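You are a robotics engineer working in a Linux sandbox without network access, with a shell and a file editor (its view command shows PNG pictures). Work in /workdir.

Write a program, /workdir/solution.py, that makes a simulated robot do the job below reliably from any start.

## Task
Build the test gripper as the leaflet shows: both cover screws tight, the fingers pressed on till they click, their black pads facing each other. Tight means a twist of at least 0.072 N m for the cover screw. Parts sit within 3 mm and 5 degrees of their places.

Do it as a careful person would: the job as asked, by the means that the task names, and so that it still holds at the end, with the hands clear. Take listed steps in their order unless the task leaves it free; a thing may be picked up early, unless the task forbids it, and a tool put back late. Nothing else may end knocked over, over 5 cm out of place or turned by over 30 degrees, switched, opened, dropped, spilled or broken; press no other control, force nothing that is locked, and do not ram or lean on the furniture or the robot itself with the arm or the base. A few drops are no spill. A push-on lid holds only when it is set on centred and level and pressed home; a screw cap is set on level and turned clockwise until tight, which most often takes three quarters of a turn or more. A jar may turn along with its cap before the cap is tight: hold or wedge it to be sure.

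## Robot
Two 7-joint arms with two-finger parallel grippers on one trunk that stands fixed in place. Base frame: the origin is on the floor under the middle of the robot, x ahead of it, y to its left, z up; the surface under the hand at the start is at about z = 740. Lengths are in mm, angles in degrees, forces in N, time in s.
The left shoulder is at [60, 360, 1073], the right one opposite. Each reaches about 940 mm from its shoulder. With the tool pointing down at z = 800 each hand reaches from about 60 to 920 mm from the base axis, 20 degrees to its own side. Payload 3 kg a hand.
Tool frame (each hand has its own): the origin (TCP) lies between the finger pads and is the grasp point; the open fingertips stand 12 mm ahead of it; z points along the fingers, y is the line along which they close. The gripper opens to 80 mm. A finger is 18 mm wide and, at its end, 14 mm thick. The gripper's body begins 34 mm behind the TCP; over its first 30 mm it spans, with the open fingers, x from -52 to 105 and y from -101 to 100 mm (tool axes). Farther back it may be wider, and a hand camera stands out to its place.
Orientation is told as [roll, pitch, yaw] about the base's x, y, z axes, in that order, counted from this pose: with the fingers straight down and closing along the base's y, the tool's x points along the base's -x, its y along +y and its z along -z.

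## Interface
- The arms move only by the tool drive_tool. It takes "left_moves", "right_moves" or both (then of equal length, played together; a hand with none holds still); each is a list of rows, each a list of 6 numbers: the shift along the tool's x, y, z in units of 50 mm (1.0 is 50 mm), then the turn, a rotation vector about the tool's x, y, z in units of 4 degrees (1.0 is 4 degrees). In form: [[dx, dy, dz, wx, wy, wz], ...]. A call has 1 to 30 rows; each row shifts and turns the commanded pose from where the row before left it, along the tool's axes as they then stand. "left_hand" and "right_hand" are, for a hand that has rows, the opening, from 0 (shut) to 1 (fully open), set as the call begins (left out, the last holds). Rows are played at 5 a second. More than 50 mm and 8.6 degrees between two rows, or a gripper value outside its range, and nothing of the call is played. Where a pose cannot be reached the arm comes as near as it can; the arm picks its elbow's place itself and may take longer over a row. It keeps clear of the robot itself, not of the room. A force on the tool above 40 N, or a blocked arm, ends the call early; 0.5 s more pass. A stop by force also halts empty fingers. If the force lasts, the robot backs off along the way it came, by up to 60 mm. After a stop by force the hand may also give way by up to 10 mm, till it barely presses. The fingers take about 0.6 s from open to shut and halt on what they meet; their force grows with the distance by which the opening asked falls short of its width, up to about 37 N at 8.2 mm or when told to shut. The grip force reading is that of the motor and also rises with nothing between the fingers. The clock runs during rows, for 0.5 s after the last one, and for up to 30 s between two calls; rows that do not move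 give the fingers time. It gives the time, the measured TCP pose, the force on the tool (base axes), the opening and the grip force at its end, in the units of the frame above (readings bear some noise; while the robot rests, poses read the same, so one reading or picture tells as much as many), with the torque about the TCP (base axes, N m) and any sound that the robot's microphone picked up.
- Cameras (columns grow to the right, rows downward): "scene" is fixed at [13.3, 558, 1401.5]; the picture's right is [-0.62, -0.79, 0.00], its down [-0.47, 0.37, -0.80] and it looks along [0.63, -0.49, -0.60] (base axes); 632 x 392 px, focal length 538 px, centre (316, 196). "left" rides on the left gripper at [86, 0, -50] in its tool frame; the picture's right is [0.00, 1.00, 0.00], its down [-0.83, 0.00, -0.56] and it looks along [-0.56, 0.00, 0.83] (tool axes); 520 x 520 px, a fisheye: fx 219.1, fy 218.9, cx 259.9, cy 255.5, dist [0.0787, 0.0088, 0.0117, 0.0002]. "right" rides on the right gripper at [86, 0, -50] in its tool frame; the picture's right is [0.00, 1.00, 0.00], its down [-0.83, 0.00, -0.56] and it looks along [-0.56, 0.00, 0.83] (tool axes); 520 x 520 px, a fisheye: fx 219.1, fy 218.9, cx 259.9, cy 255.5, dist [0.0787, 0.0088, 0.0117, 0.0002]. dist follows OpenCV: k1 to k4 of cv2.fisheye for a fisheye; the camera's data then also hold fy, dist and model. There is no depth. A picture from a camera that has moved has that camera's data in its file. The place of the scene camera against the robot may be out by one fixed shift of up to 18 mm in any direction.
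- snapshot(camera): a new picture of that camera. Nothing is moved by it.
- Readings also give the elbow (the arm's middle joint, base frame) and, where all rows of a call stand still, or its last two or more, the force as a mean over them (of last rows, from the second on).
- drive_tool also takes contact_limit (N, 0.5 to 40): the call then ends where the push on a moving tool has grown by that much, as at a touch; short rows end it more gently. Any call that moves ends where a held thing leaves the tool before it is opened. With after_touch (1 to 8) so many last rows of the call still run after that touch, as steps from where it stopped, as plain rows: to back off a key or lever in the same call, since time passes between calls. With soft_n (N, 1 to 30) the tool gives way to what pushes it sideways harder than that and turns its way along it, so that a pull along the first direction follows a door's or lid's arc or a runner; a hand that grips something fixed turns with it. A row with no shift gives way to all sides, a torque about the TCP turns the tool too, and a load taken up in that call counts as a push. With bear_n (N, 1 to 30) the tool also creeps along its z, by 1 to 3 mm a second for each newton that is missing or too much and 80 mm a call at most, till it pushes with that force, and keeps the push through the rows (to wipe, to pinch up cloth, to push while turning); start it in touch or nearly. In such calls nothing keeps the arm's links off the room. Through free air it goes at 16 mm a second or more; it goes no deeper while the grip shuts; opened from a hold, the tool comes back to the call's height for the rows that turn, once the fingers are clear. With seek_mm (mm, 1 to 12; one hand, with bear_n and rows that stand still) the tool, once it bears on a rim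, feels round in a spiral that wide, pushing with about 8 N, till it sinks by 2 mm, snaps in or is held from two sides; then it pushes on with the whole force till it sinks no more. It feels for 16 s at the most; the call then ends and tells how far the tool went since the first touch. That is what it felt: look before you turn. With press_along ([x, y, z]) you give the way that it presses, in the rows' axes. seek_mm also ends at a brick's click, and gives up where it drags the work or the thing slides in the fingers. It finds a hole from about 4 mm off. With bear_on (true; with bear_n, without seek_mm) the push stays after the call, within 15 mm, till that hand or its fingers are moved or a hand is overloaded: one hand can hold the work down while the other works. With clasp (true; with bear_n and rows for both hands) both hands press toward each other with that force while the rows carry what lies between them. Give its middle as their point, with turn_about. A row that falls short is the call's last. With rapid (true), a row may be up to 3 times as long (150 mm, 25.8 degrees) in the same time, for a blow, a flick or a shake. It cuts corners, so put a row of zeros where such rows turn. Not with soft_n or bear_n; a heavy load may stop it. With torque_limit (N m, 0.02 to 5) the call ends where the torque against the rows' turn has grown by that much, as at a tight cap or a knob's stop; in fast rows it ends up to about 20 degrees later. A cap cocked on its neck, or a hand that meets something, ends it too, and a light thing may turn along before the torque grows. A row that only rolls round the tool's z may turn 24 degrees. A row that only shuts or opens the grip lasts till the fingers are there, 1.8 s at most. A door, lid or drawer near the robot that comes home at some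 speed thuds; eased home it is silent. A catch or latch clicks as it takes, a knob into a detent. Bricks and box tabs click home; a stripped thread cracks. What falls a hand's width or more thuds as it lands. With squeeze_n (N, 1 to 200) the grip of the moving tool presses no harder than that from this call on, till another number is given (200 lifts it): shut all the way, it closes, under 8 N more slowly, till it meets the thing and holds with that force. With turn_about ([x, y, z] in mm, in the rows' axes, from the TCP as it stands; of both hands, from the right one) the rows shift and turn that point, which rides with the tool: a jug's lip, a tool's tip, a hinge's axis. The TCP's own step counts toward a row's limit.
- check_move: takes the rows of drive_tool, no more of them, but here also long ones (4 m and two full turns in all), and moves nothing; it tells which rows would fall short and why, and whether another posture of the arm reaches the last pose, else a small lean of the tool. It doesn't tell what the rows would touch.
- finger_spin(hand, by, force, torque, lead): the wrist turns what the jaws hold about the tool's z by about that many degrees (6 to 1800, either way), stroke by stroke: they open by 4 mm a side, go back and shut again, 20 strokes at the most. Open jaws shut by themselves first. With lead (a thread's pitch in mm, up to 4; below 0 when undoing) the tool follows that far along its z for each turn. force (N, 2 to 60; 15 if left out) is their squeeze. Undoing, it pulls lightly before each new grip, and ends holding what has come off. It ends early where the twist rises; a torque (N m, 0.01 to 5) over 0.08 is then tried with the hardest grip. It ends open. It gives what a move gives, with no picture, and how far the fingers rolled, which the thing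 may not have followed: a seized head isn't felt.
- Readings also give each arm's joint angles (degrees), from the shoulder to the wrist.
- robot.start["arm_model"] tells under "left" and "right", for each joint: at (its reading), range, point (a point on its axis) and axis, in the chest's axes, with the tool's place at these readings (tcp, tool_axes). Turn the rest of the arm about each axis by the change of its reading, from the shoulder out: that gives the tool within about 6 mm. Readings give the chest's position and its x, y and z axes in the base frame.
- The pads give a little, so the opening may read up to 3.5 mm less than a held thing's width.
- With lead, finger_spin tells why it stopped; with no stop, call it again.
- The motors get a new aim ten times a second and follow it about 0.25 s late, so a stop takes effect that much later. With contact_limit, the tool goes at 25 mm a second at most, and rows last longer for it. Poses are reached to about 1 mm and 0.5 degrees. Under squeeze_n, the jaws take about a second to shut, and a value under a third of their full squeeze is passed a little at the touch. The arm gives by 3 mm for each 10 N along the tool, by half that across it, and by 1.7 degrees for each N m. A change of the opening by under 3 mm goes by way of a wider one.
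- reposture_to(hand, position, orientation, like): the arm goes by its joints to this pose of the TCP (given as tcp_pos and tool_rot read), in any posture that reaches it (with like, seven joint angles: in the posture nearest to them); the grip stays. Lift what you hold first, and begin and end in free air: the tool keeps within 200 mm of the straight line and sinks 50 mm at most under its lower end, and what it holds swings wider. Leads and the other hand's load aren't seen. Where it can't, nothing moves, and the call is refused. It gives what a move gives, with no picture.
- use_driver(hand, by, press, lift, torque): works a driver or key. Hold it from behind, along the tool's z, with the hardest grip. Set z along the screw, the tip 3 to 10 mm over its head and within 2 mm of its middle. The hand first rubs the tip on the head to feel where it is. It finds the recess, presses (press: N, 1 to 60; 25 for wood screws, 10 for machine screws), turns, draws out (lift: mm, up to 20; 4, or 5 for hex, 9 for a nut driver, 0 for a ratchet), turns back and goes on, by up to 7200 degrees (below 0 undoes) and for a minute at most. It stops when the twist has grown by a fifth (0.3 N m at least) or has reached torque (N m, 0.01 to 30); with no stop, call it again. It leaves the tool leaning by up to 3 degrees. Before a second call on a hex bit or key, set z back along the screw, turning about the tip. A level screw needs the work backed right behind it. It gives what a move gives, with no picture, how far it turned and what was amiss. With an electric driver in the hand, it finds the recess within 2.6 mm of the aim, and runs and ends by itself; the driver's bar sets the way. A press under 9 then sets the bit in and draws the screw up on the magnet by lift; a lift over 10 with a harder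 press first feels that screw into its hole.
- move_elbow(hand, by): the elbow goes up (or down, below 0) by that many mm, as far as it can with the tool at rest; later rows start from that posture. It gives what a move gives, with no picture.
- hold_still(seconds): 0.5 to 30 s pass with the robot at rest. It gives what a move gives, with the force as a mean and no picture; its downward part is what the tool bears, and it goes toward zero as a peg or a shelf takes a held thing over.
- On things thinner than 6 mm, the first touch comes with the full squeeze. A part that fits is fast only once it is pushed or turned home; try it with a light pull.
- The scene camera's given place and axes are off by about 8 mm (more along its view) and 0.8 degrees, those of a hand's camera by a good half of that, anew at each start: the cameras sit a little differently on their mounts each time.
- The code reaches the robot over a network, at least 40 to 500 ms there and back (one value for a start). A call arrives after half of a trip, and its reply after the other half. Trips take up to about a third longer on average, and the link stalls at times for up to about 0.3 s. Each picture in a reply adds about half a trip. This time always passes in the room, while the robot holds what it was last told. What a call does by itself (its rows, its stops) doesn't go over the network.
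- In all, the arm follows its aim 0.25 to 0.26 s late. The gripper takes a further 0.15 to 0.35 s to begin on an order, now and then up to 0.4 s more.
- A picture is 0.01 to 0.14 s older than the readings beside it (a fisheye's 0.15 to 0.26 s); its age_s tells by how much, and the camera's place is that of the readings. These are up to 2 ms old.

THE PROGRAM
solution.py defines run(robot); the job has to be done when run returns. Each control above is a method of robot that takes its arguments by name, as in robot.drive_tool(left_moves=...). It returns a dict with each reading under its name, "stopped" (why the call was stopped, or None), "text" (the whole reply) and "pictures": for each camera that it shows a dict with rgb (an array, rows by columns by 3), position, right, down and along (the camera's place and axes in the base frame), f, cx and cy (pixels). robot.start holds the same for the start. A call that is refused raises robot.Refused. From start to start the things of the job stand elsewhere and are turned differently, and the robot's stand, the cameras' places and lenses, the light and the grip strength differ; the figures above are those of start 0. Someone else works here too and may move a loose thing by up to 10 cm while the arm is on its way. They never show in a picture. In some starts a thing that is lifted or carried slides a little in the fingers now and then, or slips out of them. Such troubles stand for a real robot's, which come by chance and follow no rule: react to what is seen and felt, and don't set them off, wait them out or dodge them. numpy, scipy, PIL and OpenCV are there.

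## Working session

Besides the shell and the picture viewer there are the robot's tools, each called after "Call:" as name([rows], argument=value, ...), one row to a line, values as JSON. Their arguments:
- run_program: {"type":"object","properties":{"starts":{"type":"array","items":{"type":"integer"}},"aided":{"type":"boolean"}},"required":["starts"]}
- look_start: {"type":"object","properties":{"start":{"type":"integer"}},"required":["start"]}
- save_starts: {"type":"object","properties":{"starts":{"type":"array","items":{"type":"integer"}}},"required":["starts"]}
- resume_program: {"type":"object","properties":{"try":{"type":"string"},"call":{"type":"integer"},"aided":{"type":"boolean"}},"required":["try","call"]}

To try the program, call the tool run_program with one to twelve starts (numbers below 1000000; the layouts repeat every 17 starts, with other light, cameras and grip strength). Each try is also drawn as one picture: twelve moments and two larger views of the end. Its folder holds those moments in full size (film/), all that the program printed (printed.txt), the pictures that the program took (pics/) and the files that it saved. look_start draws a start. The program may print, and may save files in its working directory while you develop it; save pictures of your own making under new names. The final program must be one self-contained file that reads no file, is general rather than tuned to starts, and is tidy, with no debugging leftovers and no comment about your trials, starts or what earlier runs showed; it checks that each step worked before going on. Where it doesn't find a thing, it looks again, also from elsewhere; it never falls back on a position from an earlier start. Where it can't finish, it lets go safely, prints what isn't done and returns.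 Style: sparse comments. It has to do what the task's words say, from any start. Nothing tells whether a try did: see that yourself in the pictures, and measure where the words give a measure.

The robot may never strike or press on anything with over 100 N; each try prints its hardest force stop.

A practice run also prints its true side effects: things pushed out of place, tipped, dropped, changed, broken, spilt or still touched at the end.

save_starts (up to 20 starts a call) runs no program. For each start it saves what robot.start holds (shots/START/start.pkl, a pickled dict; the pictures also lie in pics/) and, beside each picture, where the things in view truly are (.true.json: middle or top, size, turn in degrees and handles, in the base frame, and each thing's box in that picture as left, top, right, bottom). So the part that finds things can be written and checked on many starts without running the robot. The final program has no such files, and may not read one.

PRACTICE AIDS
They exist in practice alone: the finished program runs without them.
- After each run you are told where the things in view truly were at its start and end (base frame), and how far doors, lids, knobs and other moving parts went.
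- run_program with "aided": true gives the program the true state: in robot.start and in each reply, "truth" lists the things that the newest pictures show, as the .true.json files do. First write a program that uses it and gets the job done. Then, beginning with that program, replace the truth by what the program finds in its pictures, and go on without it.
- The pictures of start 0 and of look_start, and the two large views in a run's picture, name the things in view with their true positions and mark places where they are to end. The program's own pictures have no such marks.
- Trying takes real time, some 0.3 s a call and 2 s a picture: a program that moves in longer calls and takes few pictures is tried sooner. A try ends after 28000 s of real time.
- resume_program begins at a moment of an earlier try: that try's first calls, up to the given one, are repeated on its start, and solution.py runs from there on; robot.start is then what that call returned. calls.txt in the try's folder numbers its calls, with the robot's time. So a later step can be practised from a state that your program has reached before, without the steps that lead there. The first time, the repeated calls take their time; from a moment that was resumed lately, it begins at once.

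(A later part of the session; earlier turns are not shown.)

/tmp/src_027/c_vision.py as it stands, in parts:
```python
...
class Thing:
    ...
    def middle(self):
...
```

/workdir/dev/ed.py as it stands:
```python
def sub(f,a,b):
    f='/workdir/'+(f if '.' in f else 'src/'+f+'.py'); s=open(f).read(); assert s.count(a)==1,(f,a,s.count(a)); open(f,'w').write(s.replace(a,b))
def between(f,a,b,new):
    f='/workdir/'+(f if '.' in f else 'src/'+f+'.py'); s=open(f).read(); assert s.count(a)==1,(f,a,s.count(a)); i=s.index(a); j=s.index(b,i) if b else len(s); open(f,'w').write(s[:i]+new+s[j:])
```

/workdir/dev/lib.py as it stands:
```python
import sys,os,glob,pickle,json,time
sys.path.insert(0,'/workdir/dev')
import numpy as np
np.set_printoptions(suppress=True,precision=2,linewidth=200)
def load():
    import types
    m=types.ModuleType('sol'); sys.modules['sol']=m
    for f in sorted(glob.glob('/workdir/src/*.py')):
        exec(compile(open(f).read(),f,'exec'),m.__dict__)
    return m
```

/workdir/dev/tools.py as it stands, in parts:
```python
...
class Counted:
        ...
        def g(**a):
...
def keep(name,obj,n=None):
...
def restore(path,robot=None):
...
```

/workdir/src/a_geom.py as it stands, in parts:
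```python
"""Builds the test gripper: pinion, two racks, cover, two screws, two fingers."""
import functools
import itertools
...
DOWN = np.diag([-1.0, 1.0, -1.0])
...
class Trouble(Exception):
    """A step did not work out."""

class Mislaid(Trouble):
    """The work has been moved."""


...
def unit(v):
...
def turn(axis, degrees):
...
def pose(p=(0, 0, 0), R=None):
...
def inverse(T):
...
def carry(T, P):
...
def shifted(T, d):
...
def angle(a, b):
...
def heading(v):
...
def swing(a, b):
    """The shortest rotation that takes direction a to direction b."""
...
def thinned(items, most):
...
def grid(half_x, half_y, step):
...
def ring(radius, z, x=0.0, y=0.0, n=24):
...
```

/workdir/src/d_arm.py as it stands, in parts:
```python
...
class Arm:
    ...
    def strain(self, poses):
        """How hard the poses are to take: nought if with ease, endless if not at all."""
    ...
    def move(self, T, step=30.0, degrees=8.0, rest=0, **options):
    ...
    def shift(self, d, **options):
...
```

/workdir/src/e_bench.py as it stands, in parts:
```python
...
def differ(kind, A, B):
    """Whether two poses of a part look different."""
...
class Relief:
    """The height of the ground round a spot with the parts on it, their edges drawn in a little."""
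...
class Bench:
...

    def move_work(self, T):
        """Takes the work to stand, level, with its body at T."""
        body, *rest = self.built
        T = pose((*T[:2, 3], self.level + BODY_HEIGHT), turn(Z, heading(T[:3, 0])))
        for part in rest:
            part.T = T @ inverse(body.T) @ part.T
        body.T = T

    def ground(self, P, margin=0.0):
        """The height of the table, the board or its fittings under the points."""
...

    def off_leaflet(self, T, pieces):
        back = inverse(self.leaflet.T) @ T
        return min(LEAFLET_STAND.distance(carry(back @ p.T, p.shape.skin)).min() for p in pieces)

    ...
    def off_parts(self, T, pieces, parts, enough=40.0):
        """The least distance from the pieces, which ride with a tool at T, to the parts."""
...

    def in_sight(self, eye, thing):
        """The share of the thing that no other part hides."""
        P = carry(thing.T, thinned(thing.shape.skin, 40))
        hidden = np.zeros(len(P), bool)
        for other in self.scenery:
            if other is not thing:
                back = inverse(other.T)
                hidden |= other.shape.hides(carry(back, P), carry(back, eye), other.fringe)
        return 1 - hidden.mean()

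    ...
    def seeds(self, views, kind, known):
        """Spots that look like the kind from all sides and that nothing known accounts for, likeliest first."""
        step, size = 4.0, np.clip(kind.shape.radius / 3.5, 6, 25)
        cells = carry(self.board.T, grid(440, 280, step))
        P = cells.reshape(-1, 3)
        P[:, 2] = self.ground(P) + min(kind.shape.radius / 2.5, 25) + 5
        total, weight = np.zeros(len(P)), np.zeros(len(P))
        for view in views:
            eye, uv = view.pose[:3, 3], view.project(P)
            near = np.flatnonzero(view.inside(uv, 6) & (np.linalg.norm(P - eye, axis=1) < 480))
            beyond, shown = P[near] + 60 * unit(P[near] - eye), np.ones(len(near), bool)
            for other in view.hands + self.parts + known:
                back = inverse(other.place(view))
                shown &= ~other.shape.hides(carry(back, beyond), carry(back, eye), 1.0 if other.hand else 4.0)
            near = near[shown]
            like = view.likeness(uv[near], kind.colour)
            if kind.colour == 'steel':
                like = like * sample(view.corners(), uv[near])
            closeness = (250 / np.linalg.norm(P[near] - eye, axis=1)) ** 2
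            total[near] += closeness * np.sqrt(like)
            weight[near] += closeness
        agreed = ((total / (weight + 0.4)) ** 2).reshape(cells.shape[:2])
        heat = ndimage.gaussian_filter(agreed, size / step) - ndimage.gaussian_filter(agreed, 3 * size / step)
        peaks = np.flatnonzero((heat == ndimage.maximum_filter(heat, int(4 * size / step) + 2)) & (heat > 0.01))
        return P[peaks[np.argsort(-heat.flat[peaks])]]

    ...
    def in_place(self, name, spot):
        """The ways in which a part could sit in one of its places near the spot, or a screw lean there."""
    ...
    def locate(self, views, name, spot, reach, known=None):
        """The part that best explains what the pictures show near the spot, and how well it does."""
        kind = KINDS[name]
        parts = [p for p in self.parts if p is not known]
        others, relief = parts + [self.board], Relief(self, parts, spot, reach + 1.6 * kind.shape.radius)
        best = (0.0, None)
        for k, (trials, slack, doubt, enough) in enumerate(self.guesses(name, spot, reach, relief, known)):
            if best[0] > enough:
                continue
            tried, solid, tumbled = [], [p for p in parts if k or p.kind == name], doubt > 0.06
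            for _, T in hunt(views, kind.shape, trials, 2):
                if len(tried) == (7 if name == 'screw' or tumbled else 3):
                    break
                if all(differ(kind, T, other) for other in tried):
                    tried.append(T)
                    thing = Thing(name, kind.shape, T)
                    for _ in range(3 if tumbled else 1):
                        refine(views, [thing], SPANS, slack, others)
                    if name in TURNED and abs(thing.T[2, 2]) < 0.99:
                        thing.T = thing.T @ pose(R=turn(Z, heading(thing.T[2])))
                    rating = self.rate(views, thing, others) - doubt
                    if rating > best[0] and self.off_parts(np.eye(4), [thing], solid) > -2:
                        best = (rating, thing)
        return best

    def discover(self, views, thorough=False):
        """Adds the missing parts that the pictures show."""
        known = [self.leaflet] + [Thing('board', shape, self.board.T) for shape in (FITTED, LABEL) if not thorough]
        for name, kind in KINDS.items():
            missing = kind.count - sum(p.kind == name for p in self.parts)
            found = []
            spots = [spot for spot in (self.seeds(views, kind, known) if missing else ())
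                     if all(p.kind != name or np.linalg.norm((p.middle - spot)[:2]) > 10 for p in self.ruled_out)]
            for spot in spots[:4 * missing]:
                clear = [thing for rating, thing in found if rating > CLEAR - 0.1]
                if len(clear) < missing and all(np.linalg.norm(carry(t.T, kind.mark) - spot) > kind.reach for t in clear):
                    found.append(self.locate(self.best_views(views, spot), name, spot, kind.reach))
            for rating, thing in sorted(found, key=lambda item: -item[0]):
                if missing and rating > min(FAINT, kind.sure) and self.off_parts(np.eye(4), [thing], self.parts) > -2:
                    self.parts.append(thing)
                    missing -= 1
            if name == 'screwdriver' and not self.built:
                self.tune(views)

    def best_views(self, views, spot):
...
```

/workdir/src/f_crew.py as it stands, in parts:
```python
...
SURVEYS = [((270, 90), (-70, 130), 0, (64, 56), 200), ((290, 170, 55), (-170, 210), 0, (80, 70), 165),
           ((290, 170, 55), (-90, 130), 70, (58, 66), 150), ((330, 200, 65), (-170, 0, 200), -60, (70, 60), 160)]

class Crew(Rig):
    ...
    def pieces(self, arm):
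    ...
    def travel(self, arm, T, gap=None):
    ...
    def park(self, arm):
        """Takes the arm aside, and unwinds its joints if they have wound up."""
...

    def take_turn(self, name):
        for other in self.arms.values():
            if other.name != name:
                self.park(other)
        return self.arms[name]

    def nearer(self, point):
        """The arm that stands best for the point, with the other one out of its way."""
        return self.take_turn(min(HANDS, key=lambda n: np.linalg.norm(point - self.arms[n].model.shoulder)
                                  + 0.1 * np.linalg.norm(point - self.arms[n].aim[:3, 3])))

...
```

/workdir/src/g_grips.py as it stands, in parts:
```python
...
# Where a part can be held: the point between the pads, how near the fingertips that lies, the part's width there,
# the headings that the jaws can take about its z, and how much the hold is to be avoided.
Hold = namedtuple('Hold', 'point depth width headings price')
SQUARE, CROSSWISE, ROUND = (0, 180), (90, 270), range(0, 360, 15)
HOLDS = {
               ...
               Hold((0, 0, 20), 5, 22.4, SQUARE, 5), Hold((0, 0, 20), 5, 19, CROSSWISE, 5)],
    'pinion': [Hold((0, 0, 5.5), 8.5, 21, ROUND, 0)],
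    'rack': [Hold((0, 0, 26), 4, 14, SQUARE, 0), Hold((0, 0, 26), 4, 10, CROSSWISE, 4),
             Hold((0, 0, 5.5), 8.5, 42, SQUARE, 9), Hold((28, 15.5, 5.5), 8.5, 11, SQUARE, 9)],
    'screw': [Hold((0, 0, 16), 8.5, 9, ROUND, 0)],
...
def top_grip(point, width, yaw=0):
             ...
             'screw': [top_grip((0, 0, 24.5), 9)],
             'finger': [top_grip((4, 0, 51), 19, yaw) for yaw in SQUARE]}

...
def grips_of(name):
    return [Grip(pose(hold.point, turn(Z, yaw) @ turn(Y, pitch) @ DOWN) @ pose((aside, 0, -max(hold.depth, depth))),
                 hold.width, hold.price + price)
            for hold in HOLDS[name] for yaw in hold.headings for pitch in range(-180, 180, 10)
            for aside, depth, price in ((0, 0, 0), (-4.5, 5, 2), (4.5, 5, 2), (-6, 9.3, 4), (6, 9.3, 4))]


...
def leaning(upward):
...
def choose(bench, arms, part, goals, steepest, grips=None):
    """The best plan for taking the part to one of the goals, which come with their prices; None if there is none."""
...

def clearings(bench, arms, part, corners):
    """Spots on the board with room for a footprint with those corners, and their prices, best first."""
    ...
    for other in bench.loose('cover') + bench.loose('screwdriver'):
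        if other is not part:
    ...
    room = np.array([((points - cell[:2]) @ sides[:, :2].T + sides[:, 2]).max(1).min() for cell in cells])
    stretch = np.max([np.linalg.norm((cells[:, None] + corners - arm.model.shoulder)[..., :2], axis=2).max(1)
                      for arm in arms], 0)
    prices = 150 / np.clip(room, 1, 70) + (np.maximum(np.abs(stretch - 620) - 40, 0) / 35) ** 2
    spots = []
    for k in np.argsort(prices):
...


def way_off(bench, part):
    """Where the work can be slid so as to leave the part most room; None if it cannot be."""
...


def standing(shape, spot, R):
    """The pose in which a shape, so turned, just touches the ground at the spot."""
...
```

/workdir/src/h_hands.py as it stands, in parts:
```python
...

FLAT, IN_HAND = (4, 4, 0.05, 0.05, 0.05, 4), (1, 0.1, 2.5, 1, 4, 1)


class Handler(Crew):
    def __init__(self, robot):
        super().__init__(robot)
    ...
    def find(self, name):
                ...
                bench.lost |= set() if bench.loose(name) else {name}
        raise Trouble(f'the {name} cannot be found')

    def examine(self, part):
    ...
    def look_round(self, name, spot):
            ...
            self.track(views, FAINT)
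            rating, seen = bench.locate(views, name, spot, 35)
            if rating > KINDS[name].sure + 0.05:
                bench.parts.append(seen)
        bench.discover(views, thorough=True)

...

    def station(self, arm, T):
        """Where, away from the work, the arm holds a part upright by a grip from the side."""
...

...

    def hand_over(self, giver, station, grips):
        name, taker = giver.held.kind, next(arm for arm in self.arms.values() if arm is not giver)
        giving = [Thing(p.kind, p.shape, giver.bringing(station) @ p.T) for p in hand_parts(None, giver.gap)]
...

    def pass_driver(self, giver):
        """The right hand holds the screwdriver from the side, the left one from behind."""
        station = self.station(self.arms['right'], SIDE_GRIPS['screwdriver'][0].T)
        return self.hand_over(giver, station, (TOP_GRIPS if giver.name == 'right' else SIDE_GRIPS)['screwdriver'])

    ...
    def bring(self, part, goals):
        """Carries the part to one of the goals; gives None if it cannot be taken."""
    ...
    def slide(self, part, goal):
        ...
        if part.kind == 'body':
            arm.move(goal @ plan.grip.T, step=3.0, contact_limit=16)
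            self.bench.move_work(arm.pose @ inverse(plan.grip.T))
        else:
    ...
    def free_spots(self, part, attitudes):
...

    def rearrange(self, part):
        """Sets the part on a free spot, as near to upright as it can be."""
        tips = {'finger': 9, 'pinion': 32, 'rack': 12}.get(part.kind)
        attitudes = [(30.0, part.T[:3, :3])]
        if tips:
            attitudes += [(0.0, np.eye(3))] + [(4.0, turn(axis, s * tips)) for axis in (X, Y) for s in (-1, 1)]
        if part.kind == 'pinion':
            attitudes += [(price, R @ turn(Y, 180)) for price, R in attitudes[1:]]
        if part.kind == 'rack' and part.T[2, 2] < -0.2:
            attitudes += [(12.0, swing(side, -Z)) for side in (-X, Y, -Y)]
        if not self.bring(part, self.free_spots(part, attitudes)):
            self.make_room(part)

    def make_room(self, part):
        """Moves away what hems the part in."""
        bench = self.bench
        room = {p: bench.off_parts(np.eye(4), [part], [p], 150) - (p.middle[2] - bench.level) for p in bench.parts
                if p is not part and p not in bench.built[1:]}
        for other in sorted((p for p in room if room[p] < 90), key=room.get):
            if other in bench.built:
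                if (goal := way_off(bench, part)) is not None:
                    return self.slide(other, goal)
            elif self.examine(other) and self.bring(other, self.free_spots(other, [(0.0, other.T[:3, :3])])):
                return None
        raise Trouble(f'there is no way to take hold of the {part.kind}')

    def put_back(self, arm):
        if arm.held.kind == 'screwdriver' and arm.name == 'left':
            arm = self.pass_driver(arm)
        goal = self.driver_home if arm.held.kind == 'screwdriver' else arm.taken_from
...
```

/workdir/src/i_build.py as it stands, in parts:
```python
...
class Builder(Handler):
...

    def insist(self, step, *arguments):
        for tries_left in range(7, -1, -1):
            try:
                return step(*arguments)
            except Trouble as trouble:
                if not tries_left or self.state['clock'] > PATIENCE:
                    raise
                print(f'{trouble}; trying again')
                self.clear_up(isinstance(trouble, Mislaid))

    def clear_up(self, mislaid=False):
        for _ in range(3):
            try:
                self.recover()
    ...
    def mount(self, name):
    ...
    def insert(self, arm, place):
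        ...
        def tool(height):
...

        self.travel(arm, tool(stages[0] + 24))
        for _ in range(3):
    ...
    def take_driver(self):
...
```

```bash
cd /workdir/dev; cat > /tmp/e.py <<'E'
from ed import *
# ---- bench
sub('e_bench','''    def move_work(self, T):''','''    def without(self, parts):
        other = copy.copy(self)
        other.parts = [p for p in self.parts if p not in parts]
        return other

    def move_work(self, T):''')
sub('e_bench','''    def off_leaflet(self''','''    def brink(self, P):
        """The price of working over the points, from where a dropped thing could roll off the table."""
        return (np.maximum((-120, 40) - carry(inverse(self.board.T), P)[..., :2], 0) ** 2).sum(-1) / 3600

    def off_leaflet(self''')
sub('e_bench','''    def in_sight(self''','''    def has_room(self, thing, parts):
        return (self.off_parts(pose(), [thing], parts) > -2
                and all(differ(KINDS[p.kind], p.T, thing.T) for p in parts if p.kind == thing.kind))

    def in_sight(self''')
sub('e_bench',"self.off_parts(np.eye(4), [thing], solid) > -2:","self.has_room(thing, solid):")
between('e_bench',"            found = []\n            spots","            if name == 'screwdriver' and not self.built","""            spots = [(spot, kind.reach, 0.0) for spot in (self.seeds(views, kind, known) if missing else ())
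                     if all(p.kind != name or np.linalg.norm((p.middle - spot)[:2]) > 10 for p in self.ruled_out)]
            spots = spots[:4 * missing]
            if missing and thorough and self.built and name in self.lost:
                spots += [(carry(self.built[0].T, (x, 0, 0)), 36, 0.05) for x in (0, -50, 50)]
            found = []
            for spot, reach, doubt in spots:
                clear = [thing for rating, thing in found if rating > CLEAR - 0.1]
                if len(clear) < missing and all(np.linalg.norm(carry(t.T, kind.mark) - spot) > reach for t in clear):
                    rating, thing = self.locate(self.best_views(views, spot), name, spot, reach)
                    found.append((rating - doubt, thing))
            for rating, thing in sorted(found, key=lambda item: -item[0]):
                solid = [p for p in self.parts if p.kind == name or not self.in_place(name, carry(thing.T, kind.mark))] if thing else []
                if missing and rating > min(FAINT, kind.sure) and self.has_room(thing, solid):
                    self.parts.append(thing)
                    missing -= 1
""")
sub('e_bench',"""                solid = [p for p in self.parts if p.kind == name or not self.in_place(name, carry(thing.T, kind.mark))] if thing else []
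                if missing and rating > min(FAINT, kind.sure) and self.has_room(thing, solid):""","""                if missing and rating > min(FAINT, kind.sure) and self.has_room(thing, set(self.parts) - set(self.built)):""")
sub('e_bench',"cells = carry(self.board.T, grid(440, 280, step))","cells = carry(self.board.T, grid(520, 300, step) + (80, 20, 0))")
sub('a_geom',"import functools","import copy\nimport functools")
sub('a_geom',"class Mislaid(Trouble):","class Missing(Trouble):\n    \"\"\"A part is nowhere to be seen.\"\"\"\n\n\nclass Mislaid(Trouble):")
sub('f_crew',"((330, 200, 65), (-170, 0, 200), -60, (70, 60), 160)]","((460, 330, 200, 65), (-170, 0, 200), -60, (70, 60), 160)]")
# ---- grips
sub('g_grips',"# the headings that the jaws can take about its z, and how much","# the ways in which the jaws can close there, and how much")
sub('g_grips',"Hold = namedtuple('Hold', 'point depth width headings price')\nSQUARE, CROSSWISE, ROUND = (0, 180), (90, 270), range(0, 360, 15)",
"Hold = namedtuple('Hold', 'point depth width ways price')\nSQUARE, CROSSWISE, ROUND = ([turn(Z, yaw) for yaw in yaws] for yaws in ((0, 180), (90, 270), range(0, 360, 15)))\nENDWISE = [turn(X, 90), turn(X, -90)]")
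sub('g_grips',"'pinion': [Hold((0, 0, 5.5), 8.5, 21, ROUND, 0)],","'pinion': [Hold((0, 0, 5.5), 8.5, 21, ROUND, 0), Hold((0, 0, 5.5), 8.5, 11, ENDWISE, 6), Hold((0, 0, 5.5), 16, 11, ENDWISE, 9)],")
sub('g_grips',"Hold((28, 15.5, 5.5), 8.5, 11, SQUARE, 9)],","Hold((28, 15.5, 5.5), 8.5, 11, SQUARE, 9),\n             Hold((0, -13, 5.5), 8.5, 18, CROSSWISE, 9)],")
sub('g_grips',"top_grip((4, 0, 51), 19, yaw) for yaw in SQUARE]","top_grip((4, 0, 51), 19, yaw) for yaw in (0, 180)]")
sub('g_grips',"pose(hold.point, turn(Z, yaw) @ turn(Y, pitch) @ DOWN)","pose(hold.point, way @ turn(Y, pitch) @ DOWN)")
sub('g_grips',"for yaw in hold.headings for pitch","for way in hold.ways for pitch")
sub('g_grips','''def clearings(bench, arms''','''def remoteness(bench, arms, spots, corners):
    """The price of having a footprint with those corners at the spots, for both arms to work on."""
    stretch = np.max([np.linalg.norm((spots[:, None] + corners - arm.model.shoulder)[..., :2], axis=2).max(1)
                      for arm in arms], 0)
    return (np.maximum(np.abs(stretch - 620) - 40, 0) / 35) ** 2 + bench.brink(spots) / 3


def clearings(bench, arms''')
between('g_grips',"    stretch = np.max([np.linalg.norm((cells","    spots = []","    prices = 150 / np.clip(room, 1, 70) + remoteness(bench, arms, cells, corners)\n")
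between('g_grips',"def way_off(bench, part):","def standing",'''def way_off(bench, arms, part):
    """Where the work can be shifted so as to leave the part most room; None if it cannot be."""
    body, loose = bench.built[0], [p for p in bench.parts if p not in bench.built]
    allowed = min(bench.off_parts(pose(), [body], loose), 6) - 1
    skin, core = carry(body.T, thinned(BODY.skin, 400)), carry(body.T, BODY.corners * 0.6)

    def passable(d):
        return (bench.ground(core + d).min() == bench.level == bench.ground(skin + d).max()
                and bench.off_parts(pose(d), [body], loose) > allowed)

    def price(d):
        spots = (body.middle + d)[None]
        return remoteness(bench, arms, spots, core - body.middle)[0] * 4 - bench.off_parts(pose(d), [body], [part], 110)

    ways = [d for line_out in ring(20, 0, n=16)
            for d in list(itertools.takewhile(passable, np.arange(1, 7)[:, None] * line_out))[1:]]
    return shifted(body.T, min(ways, key=price)) if ways else None


''')
# ---- hands
sub('h_hands',"raise Trouble(f'the {name} cannot be found')","raise Missing(f'the {name} cannot be found')")
sub('h_hands',"""            rating, seen = bench.locate(views, name, spot, 35)
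            if rating > KINDS[name].sure + 0.05:
                bench.parts.append(seen)
""","")
between('h_hands',"    def station(self, arm, T):","    def hand_over",'''    def station(self, arm, name, grip):
        """Where the arm can hold a part upright by a grip from the side, for the other hand to take it from above."""
        bench, side = self.bench, np.sign(arm.model.shoulder[1])
        spots = carry(bench.board.T, grid(200, 120, 40).reshape(-1, 3) + (235 - grip.T[2, 3]) * Z)
        poses = [pose(spot, turn(Z, 90 * side - heading(-grip.T[:3, 2]))) for spot in spots]
        over_work = np.maximum(150 - np.linalg.norm((spots - bench.built[0].middle)[:, :2], axis=1), 0)
        prices = bench.brink(spots) + (over_work / 50) ** 2 + np.maximum(-side * spots[:, 1], 0) / 100
        hands = [(arm, grip.T), (self.other(arm), TOP_GRIPS[name][0].T)]
        for (hand, T), back in itertools.product(hands, (0, -75)):
            prices += hand.strain([station @ T @ pose((0, 0, back)) for station in poses])
        clear = (poses[k] for k in np.argsort(prices)
                 if all(bench.off_leaflet(poses[k] @ T, self.pieces(hand)) > 30 for hand, T in hands))
        return next(clear, poses[np.argmin(prices)])

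    def turn_up(self, part, bench=None):
        """A plan for picking up a part that lies flat, so that it can be handed over; None if there is none."""
        plans = [choose(bench or self.bench, [arm], part, [(0.0, self.station(arm, part.kind, grip))], 95, [grip])
                 for arm in self.arms.values() for grip in SIDE_GRIPS.get(part.kind, ())
                 if (arm.name == 'right' or part.kind != 'screwdriver') and leaning((part.T @ grip.T)[2, 2]) < 55]
        return min(filter(None, plans), key=lambda plan: plan.price, default=None)

''')
sub('h_hands',"name, taker = giver.held.kind, next(arm for arm in self.arms.values() if arm is not giver)","name, taker = giver.held.kind, self.other(giver)")
sub('h_hands',"self.station(self.arms['right'], SIDE_GRIPS['screwdriver'][0].T)","self.station(self.arms['right'], 'screwdriver', SIDE_GRIPS['screwdriver'][0])")
between('f_crew',"    def take_turn(self, name):","    def nearer",'''    def other(self, arm):
        return next(other for other in self.arms.values() if other is not arm)

    def take_turn(self, name):
        self.park(self.other(self.arms[name]))
        return self.arms[name]

''')
sub('h_hands',"""            arm.move(goal @ plan.grip.T, step=3.0, contact_limit=16)
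""","""            arm.shift(5 * Z, step=2.5)
            arm.move(shifted(goal @ plan.grip.T, 5 * Z), step=5.0, contact_limit=12)
            arm.shift((T[2, 3] - arm.aim[2, 3]) * Z, step=2.5)
""")
between('h_hands',"    def rearrange(self, part):","    def put_back",'''    def rearrange(self, part):
        """Sets the part on a free spot: so that it comes to stand, or else so that it can be turned up."""
        attitudes = [(price, turn(axis, s * tip)) for tip, price in TIPS.get(part.kind, ()) for axis in (X, Y) for s in (-1, 1)]
        attitudes += [(0.0, np.eye(3))] * bool(attitudes)
        if part.kind == 'pinion':
            attitudes += [(price, R @ turn(Y, 180)) for price, R in attitudes]
        bench = self.bench.without([part])
        as_it_lies = [(price + (10 if self.turn_up(Thing(part.kind, part.shape, T), bench) else 35), T)
                      for price, T in self.free_spots(part, [(0.0, part.T[:3, :3])])]
        if not self.bring(part, self.free_spots(part, attitudes) + as_it_lies):
            self.make_room(part)

    def make_room(self, part):
        """Moves away what hems the part in."""
        bench, arms = self.bench, self.arms.values()
        room = {}
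        for group in [bench.built] + [[p] for p in bench.parts if p is not part and p not in bench.built]:
            gap = bench.off_parts(pose(), [part], group, 200)
            if group and gap < 40 + 2 * (group[0].middle[2] - bench.level):
                room[group[0]] = gap + 200 * (choose(bench.without(group), arms, part, [(0.0, part.T)], 55) is None)
        for other in sorted(room, key=room.get):
            if other in bench.built:
                if (goal := way_off(bench, arms, part)) is not None:
                    return self.slide(other, goal)
            elif self.examine(other) and self.bring(other, self.free_spots(other, [(0.0, other.T[:3, :3])])):
                return None
        raise Trouble(f'there is no way to take hold of the {part.kind}')

''')
sub('h_hands',"FLAT, IN_HAND = (4, 4, 0.05, 0.05, 0.05, 4), (1, 0.1, 2.5, 1, 4, 1)\n","""FLAT, IN_HAND = (4, 4, 0.05, 0.05, 0.05, 4), (1, 0.1, 2.5, 1, 4, 1)

# The tilts from which a part that is let go comes to stand, and their prices.
TIPS = {'finger': [(9, 4)], 'pinion': [(32, 4)], 'rack': [(12, 4), (40, 9)]}
""")
between('i_build',"    def insist(self","    def clear_up",'''    def insist(self, step, *arguments):
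        tries = 10
        while True:
            try:
                return step(*arguments)
            except Trouble as trouble:
                tries -= 5 if isinstance(trouble, Missing) else 1
                if tries <= 0 or self.state['clock'] > PATIENCE:
                    raise
                print(f'{trouble}; trying again')
                self.clear_up(isinstance(trouble, Mislaid))

''')
sub('i_build',"self.travel(arm, tool(stages[0] + 24))","self.travel(arm, tool(stages[0] + (24 if name == 'finger' else 14)))")
E
PYTHONPATH=.:$PYTHONPATH python /tmp/e.py; sed -n 1,30p ../src/a_geom.py
cat > t_stress.py <<'E'
"""Planner stress test: a part is dropped at random near the work; moves are teleports."""
from tools import *
import sys,collections
STEP={'pinion':1,'rack':4,'screw':8,'finger':10,'screwdriver':9,'cover':6}
class Done(Exception): pass
def fake(b,trace):
    bench=b.bench
    def find(name): return b.victim
    def pick(part,plan):
        plan.arm.held=Thing(part.kind,part.shape,inverse(plan.grip.T),plan.arm.name); plan.arm.part=part; bench.parts.remove(part); return plan.arm
    def set_down(arm,goal):
        p=arm.part; arm.held=None; R=goal[:3,:3]
        if p.kind=='pinion' and R[2,2]<0: R=R@turn(Y,180)
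        if p.kind in TIPS and angle(R[:,2],Z)<45: 
            goal=standing(p.shape,np.r_[carry(goal,p.shape.middle)[:2],bench.level],swing(R[:,2],Z)@R)
        p.T=goal; bench.parts.append(p); trace.append('move '+p.kind); return p
    def slide(part,goal):
        if choose(bench,b.arms.values(),part,[(0.0,part.T)],15) is None: raise Trouble('no hold on body')
        bench.move_work(goal); trace.append('slide')
    def insert(*a): trace.append('in'); raise Done
    def hand_over(*a): trace.append('over'); raise Done
    b.find,b.pick,b.set_down,b.slide,b.insert,b.hand_over=find,pick,set_down,slide,insert,hand_over
    b.examine=lambda p:True; b.centre=lambda:None; b.seated=lambda p:False
def trial(path,name,rng,near):
    b,k=restore(path); bench=b.bench; kind=KINDS[name]
    part=min(bench.loose(name),key=lambda p:np.linalg.norm(p.middle-b.body.middle)); others=[p for p in bench.parts if p is not part]
    if name=='screwdriver': b.driver_home=part.T
    rests={'rack':[0,0,1,2,2,5],'screw':[1],'pinion':[0,0,1],'finger':[1,2,3,4]}.get(name,[0])
    for _ in range(200):
        r=rng.choice(rests); R=turn(Z,rng.uniform(0,360))@swing(unit(np.array(kind.rests[r],float)),-Z)
        s=rng.uniform(); spot=(b.body.middle*(1-s)+part.middle*s if not near else b.body.middle)+np.r_[rng.normal(0,45 if not near else 55,2),0]
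        spot[2]=0; T=standing(kind.shape,spot,R); P=carry(T,kind.shape.skin); g=bench.ground(P)
        on=bench.off_parts(pose(),[Thing(name,kind.shape,shifted(T,Z*bench.level))],bench.built)<0
        if np.ptp(g)>0: continue
        lift=g.max()
        if on:
            rel=Relief(bench,bench.built,np.r_[spot[:2],bench.level],kind.shape.radius+5); h=rel(P)
            if np.ptp(h)>0.5: continue
            lift=h.max()
        t=Thing(name,kind.shape,shifted(T,Z*lift))
        if bench.off_parts(pose(),[t],[p for p in others if not on or p not in bench.built])>0.5 and bench.off_leaflet(pose(),[t])>0: break
    part.T=t.T; b.victim=part; trace=[]; fake(b,trace); first=(inverse(b.body.T)@pose(part.middle))[:3,3].round(); keep('/tmp/last_case',(path,name,t.T))
    try:
        b.take_driver() if name=='screwdriver' else b.mount(name)
    except Done: pass
    except Trouble as e: trace.append('FAIL '+str(e)[:22])
    return r,first,trace,t.T
if __name__=='__main__':
    name=sys.argv[1]; rng=np.random.default_rng(int(sys.argv[3]) if len(sys.argv)>3 else 0); count=collections.Counter(); fails=[]
    paths=sorted(glob.glob('/workdir/runs/028_*/step%02d.pkl'%(STEP[name]+(name=='finger')*2))+glob.glob('/workdir/runs/031_*/step%02d.pkl'%(STEP[name]+(name=='finger'))))
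    t0=time.time()
    for i in range(int(sys.argv[2])):
        p=paths[i%len(paths)]; r,first,trace,T=trial(p,name,rng,i%2); count[' '.join(trace)]+=1
        if 'FAIL' in trace[-1] or len(trace)>3: print(p[14:26],'rest',r,'at',first,trace); fails.append((p,name,T))
    print(dict(count),'%.0f s'%(time.time()-t0)); keep('/tmp/fails_'+name,fails)
E
(python t_stress.py screw 60 > /tmp/o1 2>&1 &  python t_stress.py rack 60 > /tmp/o2 2>&1; wait); cat /tmp/o1 /tmp/o2
```

```text
"""Builds the test gripper: pinion, two racks, cover, two screws, two fingers."""
import copy
import functools
import itertools
from collections import namedtuple

import cv2
import numpy as np
from scipy import ndimage
from scipy.spatial import ConvexHull
from scipy.spatial.transform import Rotation

X, Y, Z = np.eye(3)
DOWN = np.diag([-1.0, 1.0, -1.0])
HANDS = ('left', 'right')


class Trouble(Exception):
    """A step did not work out."""


class Missing(Trouble):
    """A part is nowhere to be seen."""


class Mislaid(Trouble):
    """The work has been moved."""


# ---------------------------------------------------------------- geometry
Still running in the background as job /tmp/bash_jobs.1000/0a924a6ecbe5 (pid 8149).
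```

```bash
cd /workdir; ls /tmp/bash_jobs.1000/0a924a6ecbe5; cat /tmp/bash_jobs.1000/0a924a6ecbe5/rc; ps aux | grep -v grep | grep python; cat /tmp/o1 /tmp/o2; wc -l src/*.py; cat dev/t_stress.py
```

```text
pid
stderr
stdout
waiter
031_start40/ rest 2 at [ -39. -106.  -32.] ['move rack', 'move rack', 'move rack', 'in']
028_start30/ rest 5 at [ -4.  71. -38.] ['move rack', 'move rack', 'move rack', 'move rack', 'move rack', 'move rack', 'FAIL the rack cannot be bro']
028_start1/s rest 5 at [ -93. -100.  -38.] ['move rack', 'move rack', 'move rack', 'move rack', 'move rack', 'move rack', 'FAIL the rack cannot be bro']
028_start22/ rest 5 at [ 33. -73. -38.] ['move rack', 'move rack', 'move rack', 'move rack', 'move rack', 'move rack', 'FAIL the rack cannot be bro']
028_start20/ rest 5 at [ 59. -71. -38.] ['move rack', 'move rack', 'move rack', 'move rack', 'move rack', 'move rack', 'FAIL the rack cannot be bro']
028_start30/ rest 5 at [  74. -102.  -48.] ['move rack', 'move rack', 'move rack', 'move rack', 'move rack', 'move rack', 'FAIL the rack cannot be bro']
031_start50/ rest 5 at [ 71. -72. -38.] ['move rack', 'move rack', 'move rack', 'move rack', 'move rack', 'move rack', 'FAIL the rack cannot be bro']
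028_start20/ rest 5 at [172. -26. -48.] ['move rack', 'move rack', 'move rack', 'move rack', 'move rack', 'move rack', 'FAIL the rack cannot be bro']
028_start21/ rest 5 at [ 54. 129. -48.] ['move rack', 'move rack', 'move rack', 'move rack', 'move rack', 'move rack', 'FAIL the rack cannot be bro']
{'move rack in': 34, 'move rack move rack in': 6, 'in': 11, 'move rack move rack move rack in': 1, 'move rack move rack move rack move rack move rack move rack FAIL the rack cannot be bro': 8} 212 s
  188 src/a_geom.py
   94 src/b_shapes.py
  288 src/c_vision.py
  206 src/d_arm.py
  284 src/e_bench.py
  120 src/f_crew.py
  177 src/g_grips.py
  284 src/h_hands.py
  288 src/i_build.py
 1929 total
"""Planner stress test: a part is dropped at random near the work; moves are teleports."""
from tools import *
import sys,collections
STEP={'pinion':1,'rack':4,'screw':8,'finger':10,'screwdriver':9,'cover':6}
class Done(Exception): pass
def fake(b,trace):
    bench=b.bench
    def find(name): return b.victim
    def pick(part,plan):
        plan.arm.held=Thing(part.kind,part.shape,inverse(plan.grip.T),plan.arm.name); plan.arm.part=part; bench.parts.remove(part); return plan.arm
    def set_down(arm,goal):
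        p=arm.part; arm.held=None; R=goal[:3,:3]
        if p.kind=='pinion' and R[2,2]<0: R=R@turn(Y,180)
        if p.kind in TIPS and angle(R[:,2],Z)<45: 
            goal=standing(p.shape,np.r_[carry(goal,p.shape.middle)[:2],bench.level],swing(R[:,2],Z)@R)
        p.T=goal; bench.parts.append(p); trace.append('move '+p.kind); return p
    def slide(part,goal):
        if choose(bench,b.arms.values(),part,[(0.0,part.T)],15) is None: raise Trouble('no hold on body')
        bench.move_work(goal); trace.append('slide')
    def insert(*a): trace.append('in'); raise Done
    def hand_over(*a): trace.append('over'); raise Done
    b.find,b.pick,b.set_down,b.slide,b.insert,b.hand_over=find,pick,set_down,slide,insert,hand_over
    b.examine=lambda p:True; b.centre=lambda:None; b.seated=lambda p:False
def trial(path,name,rng,near):
    b,k=restore(path); bench=b.bench; kind=KINDS[name]
    part=min(bench.loose(name),key=lambda p:np.linalg.norm(p.middle-b.body.middle)); others=[p for p in bench.parts if p is not part]
    if name=='screwdriver': b.driver_home=part.T
    rests={'rack':[0,0,1,2,2,5],'screw':[1],'pinion':[0,0,1],'finger':[1,2,3,4]}.get(name,[0])
    for _ in range(200):
        r=rng.choice(rests); R=turn(Z,rng.uniform(0,360))@swing(unit(np.array(kind.rests[r],float)),-Z)
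        s=rng.uniform(); spot=(b.body.middle*(1-s)+part.middle*s if not near else b.body.middle)+np.r_[rng.normal(0,45 if not near else 55,2),0]
        spot[2]=0; T=standing(kind.shape,spot,R); P=carry(T,kind.shape.skin); g=bench.ground(P)
        on=bench.off_parts(pose(),[Thing(name,kind.shape,shifted(T,Z*bench.level))],bench.built)<0
        if np.ptp(g)>0: continue
        lift=g.max()
        if on:
            rel=Relief(bench,bench.built,np.r_[spot[:2],bench.level],kind.shape.radius+5); h=rel(P)
            if np.ptp(h)>0.5: continue
            lift=h.max()
        t=Thing(name,kind.shape,shifted(T,Z*lift))
        if bench.off_parts(pose(),[t],[p for p in others if not on or p not in bench.built])>0.5 and bench.off_leaflet(pose(),[t])>0: break
    part.T=t.T; b.victim=part; trace=[]; fake(b,trace); first=(inverse(b.body.T)@pose(part.middle))[:3,3].round(); keep('/tmp/last_case',(path,name,t.T))
    try:
        b.take_driver() if name=='screwdriver' else b.mount(name)
    except Done: pass
    except Trouble as e: trace.append('FAIL '+str(e)[:22])
    return r,first,trace,t.T
if __name__=='__main__':
    name=sys.argv[1]; rng=np.random.default_rng(int(sys.argv[3]) if len(sys.argv)>3 else 0); count=collections.Counter(); fails=[]
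    paths=sorted(glob.glob('/workdir/runs/028_*/step%02d.pkl'%(STEP[name]+(name=='finger')*2))+glob.glob('/workdir/runs/031_*/step%02d.pkl'%(STEP[name]+(name=='finger'))))
    t0=time.time()
    for i in range(int(sys.argv[2])):
        p=paths[i%len(paths)]; r,first,trace,T=trial(p,name,rng,i%2); count[' '.join(trace)]+=1
        if 'FAIL' in trace[-1] or len(trace)>3: print(p[14:26],'rest',r,'at',first,trace); fails.append((p,name,T))
    print(dict(count),'%.0f s'%(time.time()-t0)); keep('/tmp/fails_'+name,fails)cat: /tmp/bash_jobs.1000/0a924a6ecbe5/rc: No such file or directory
```

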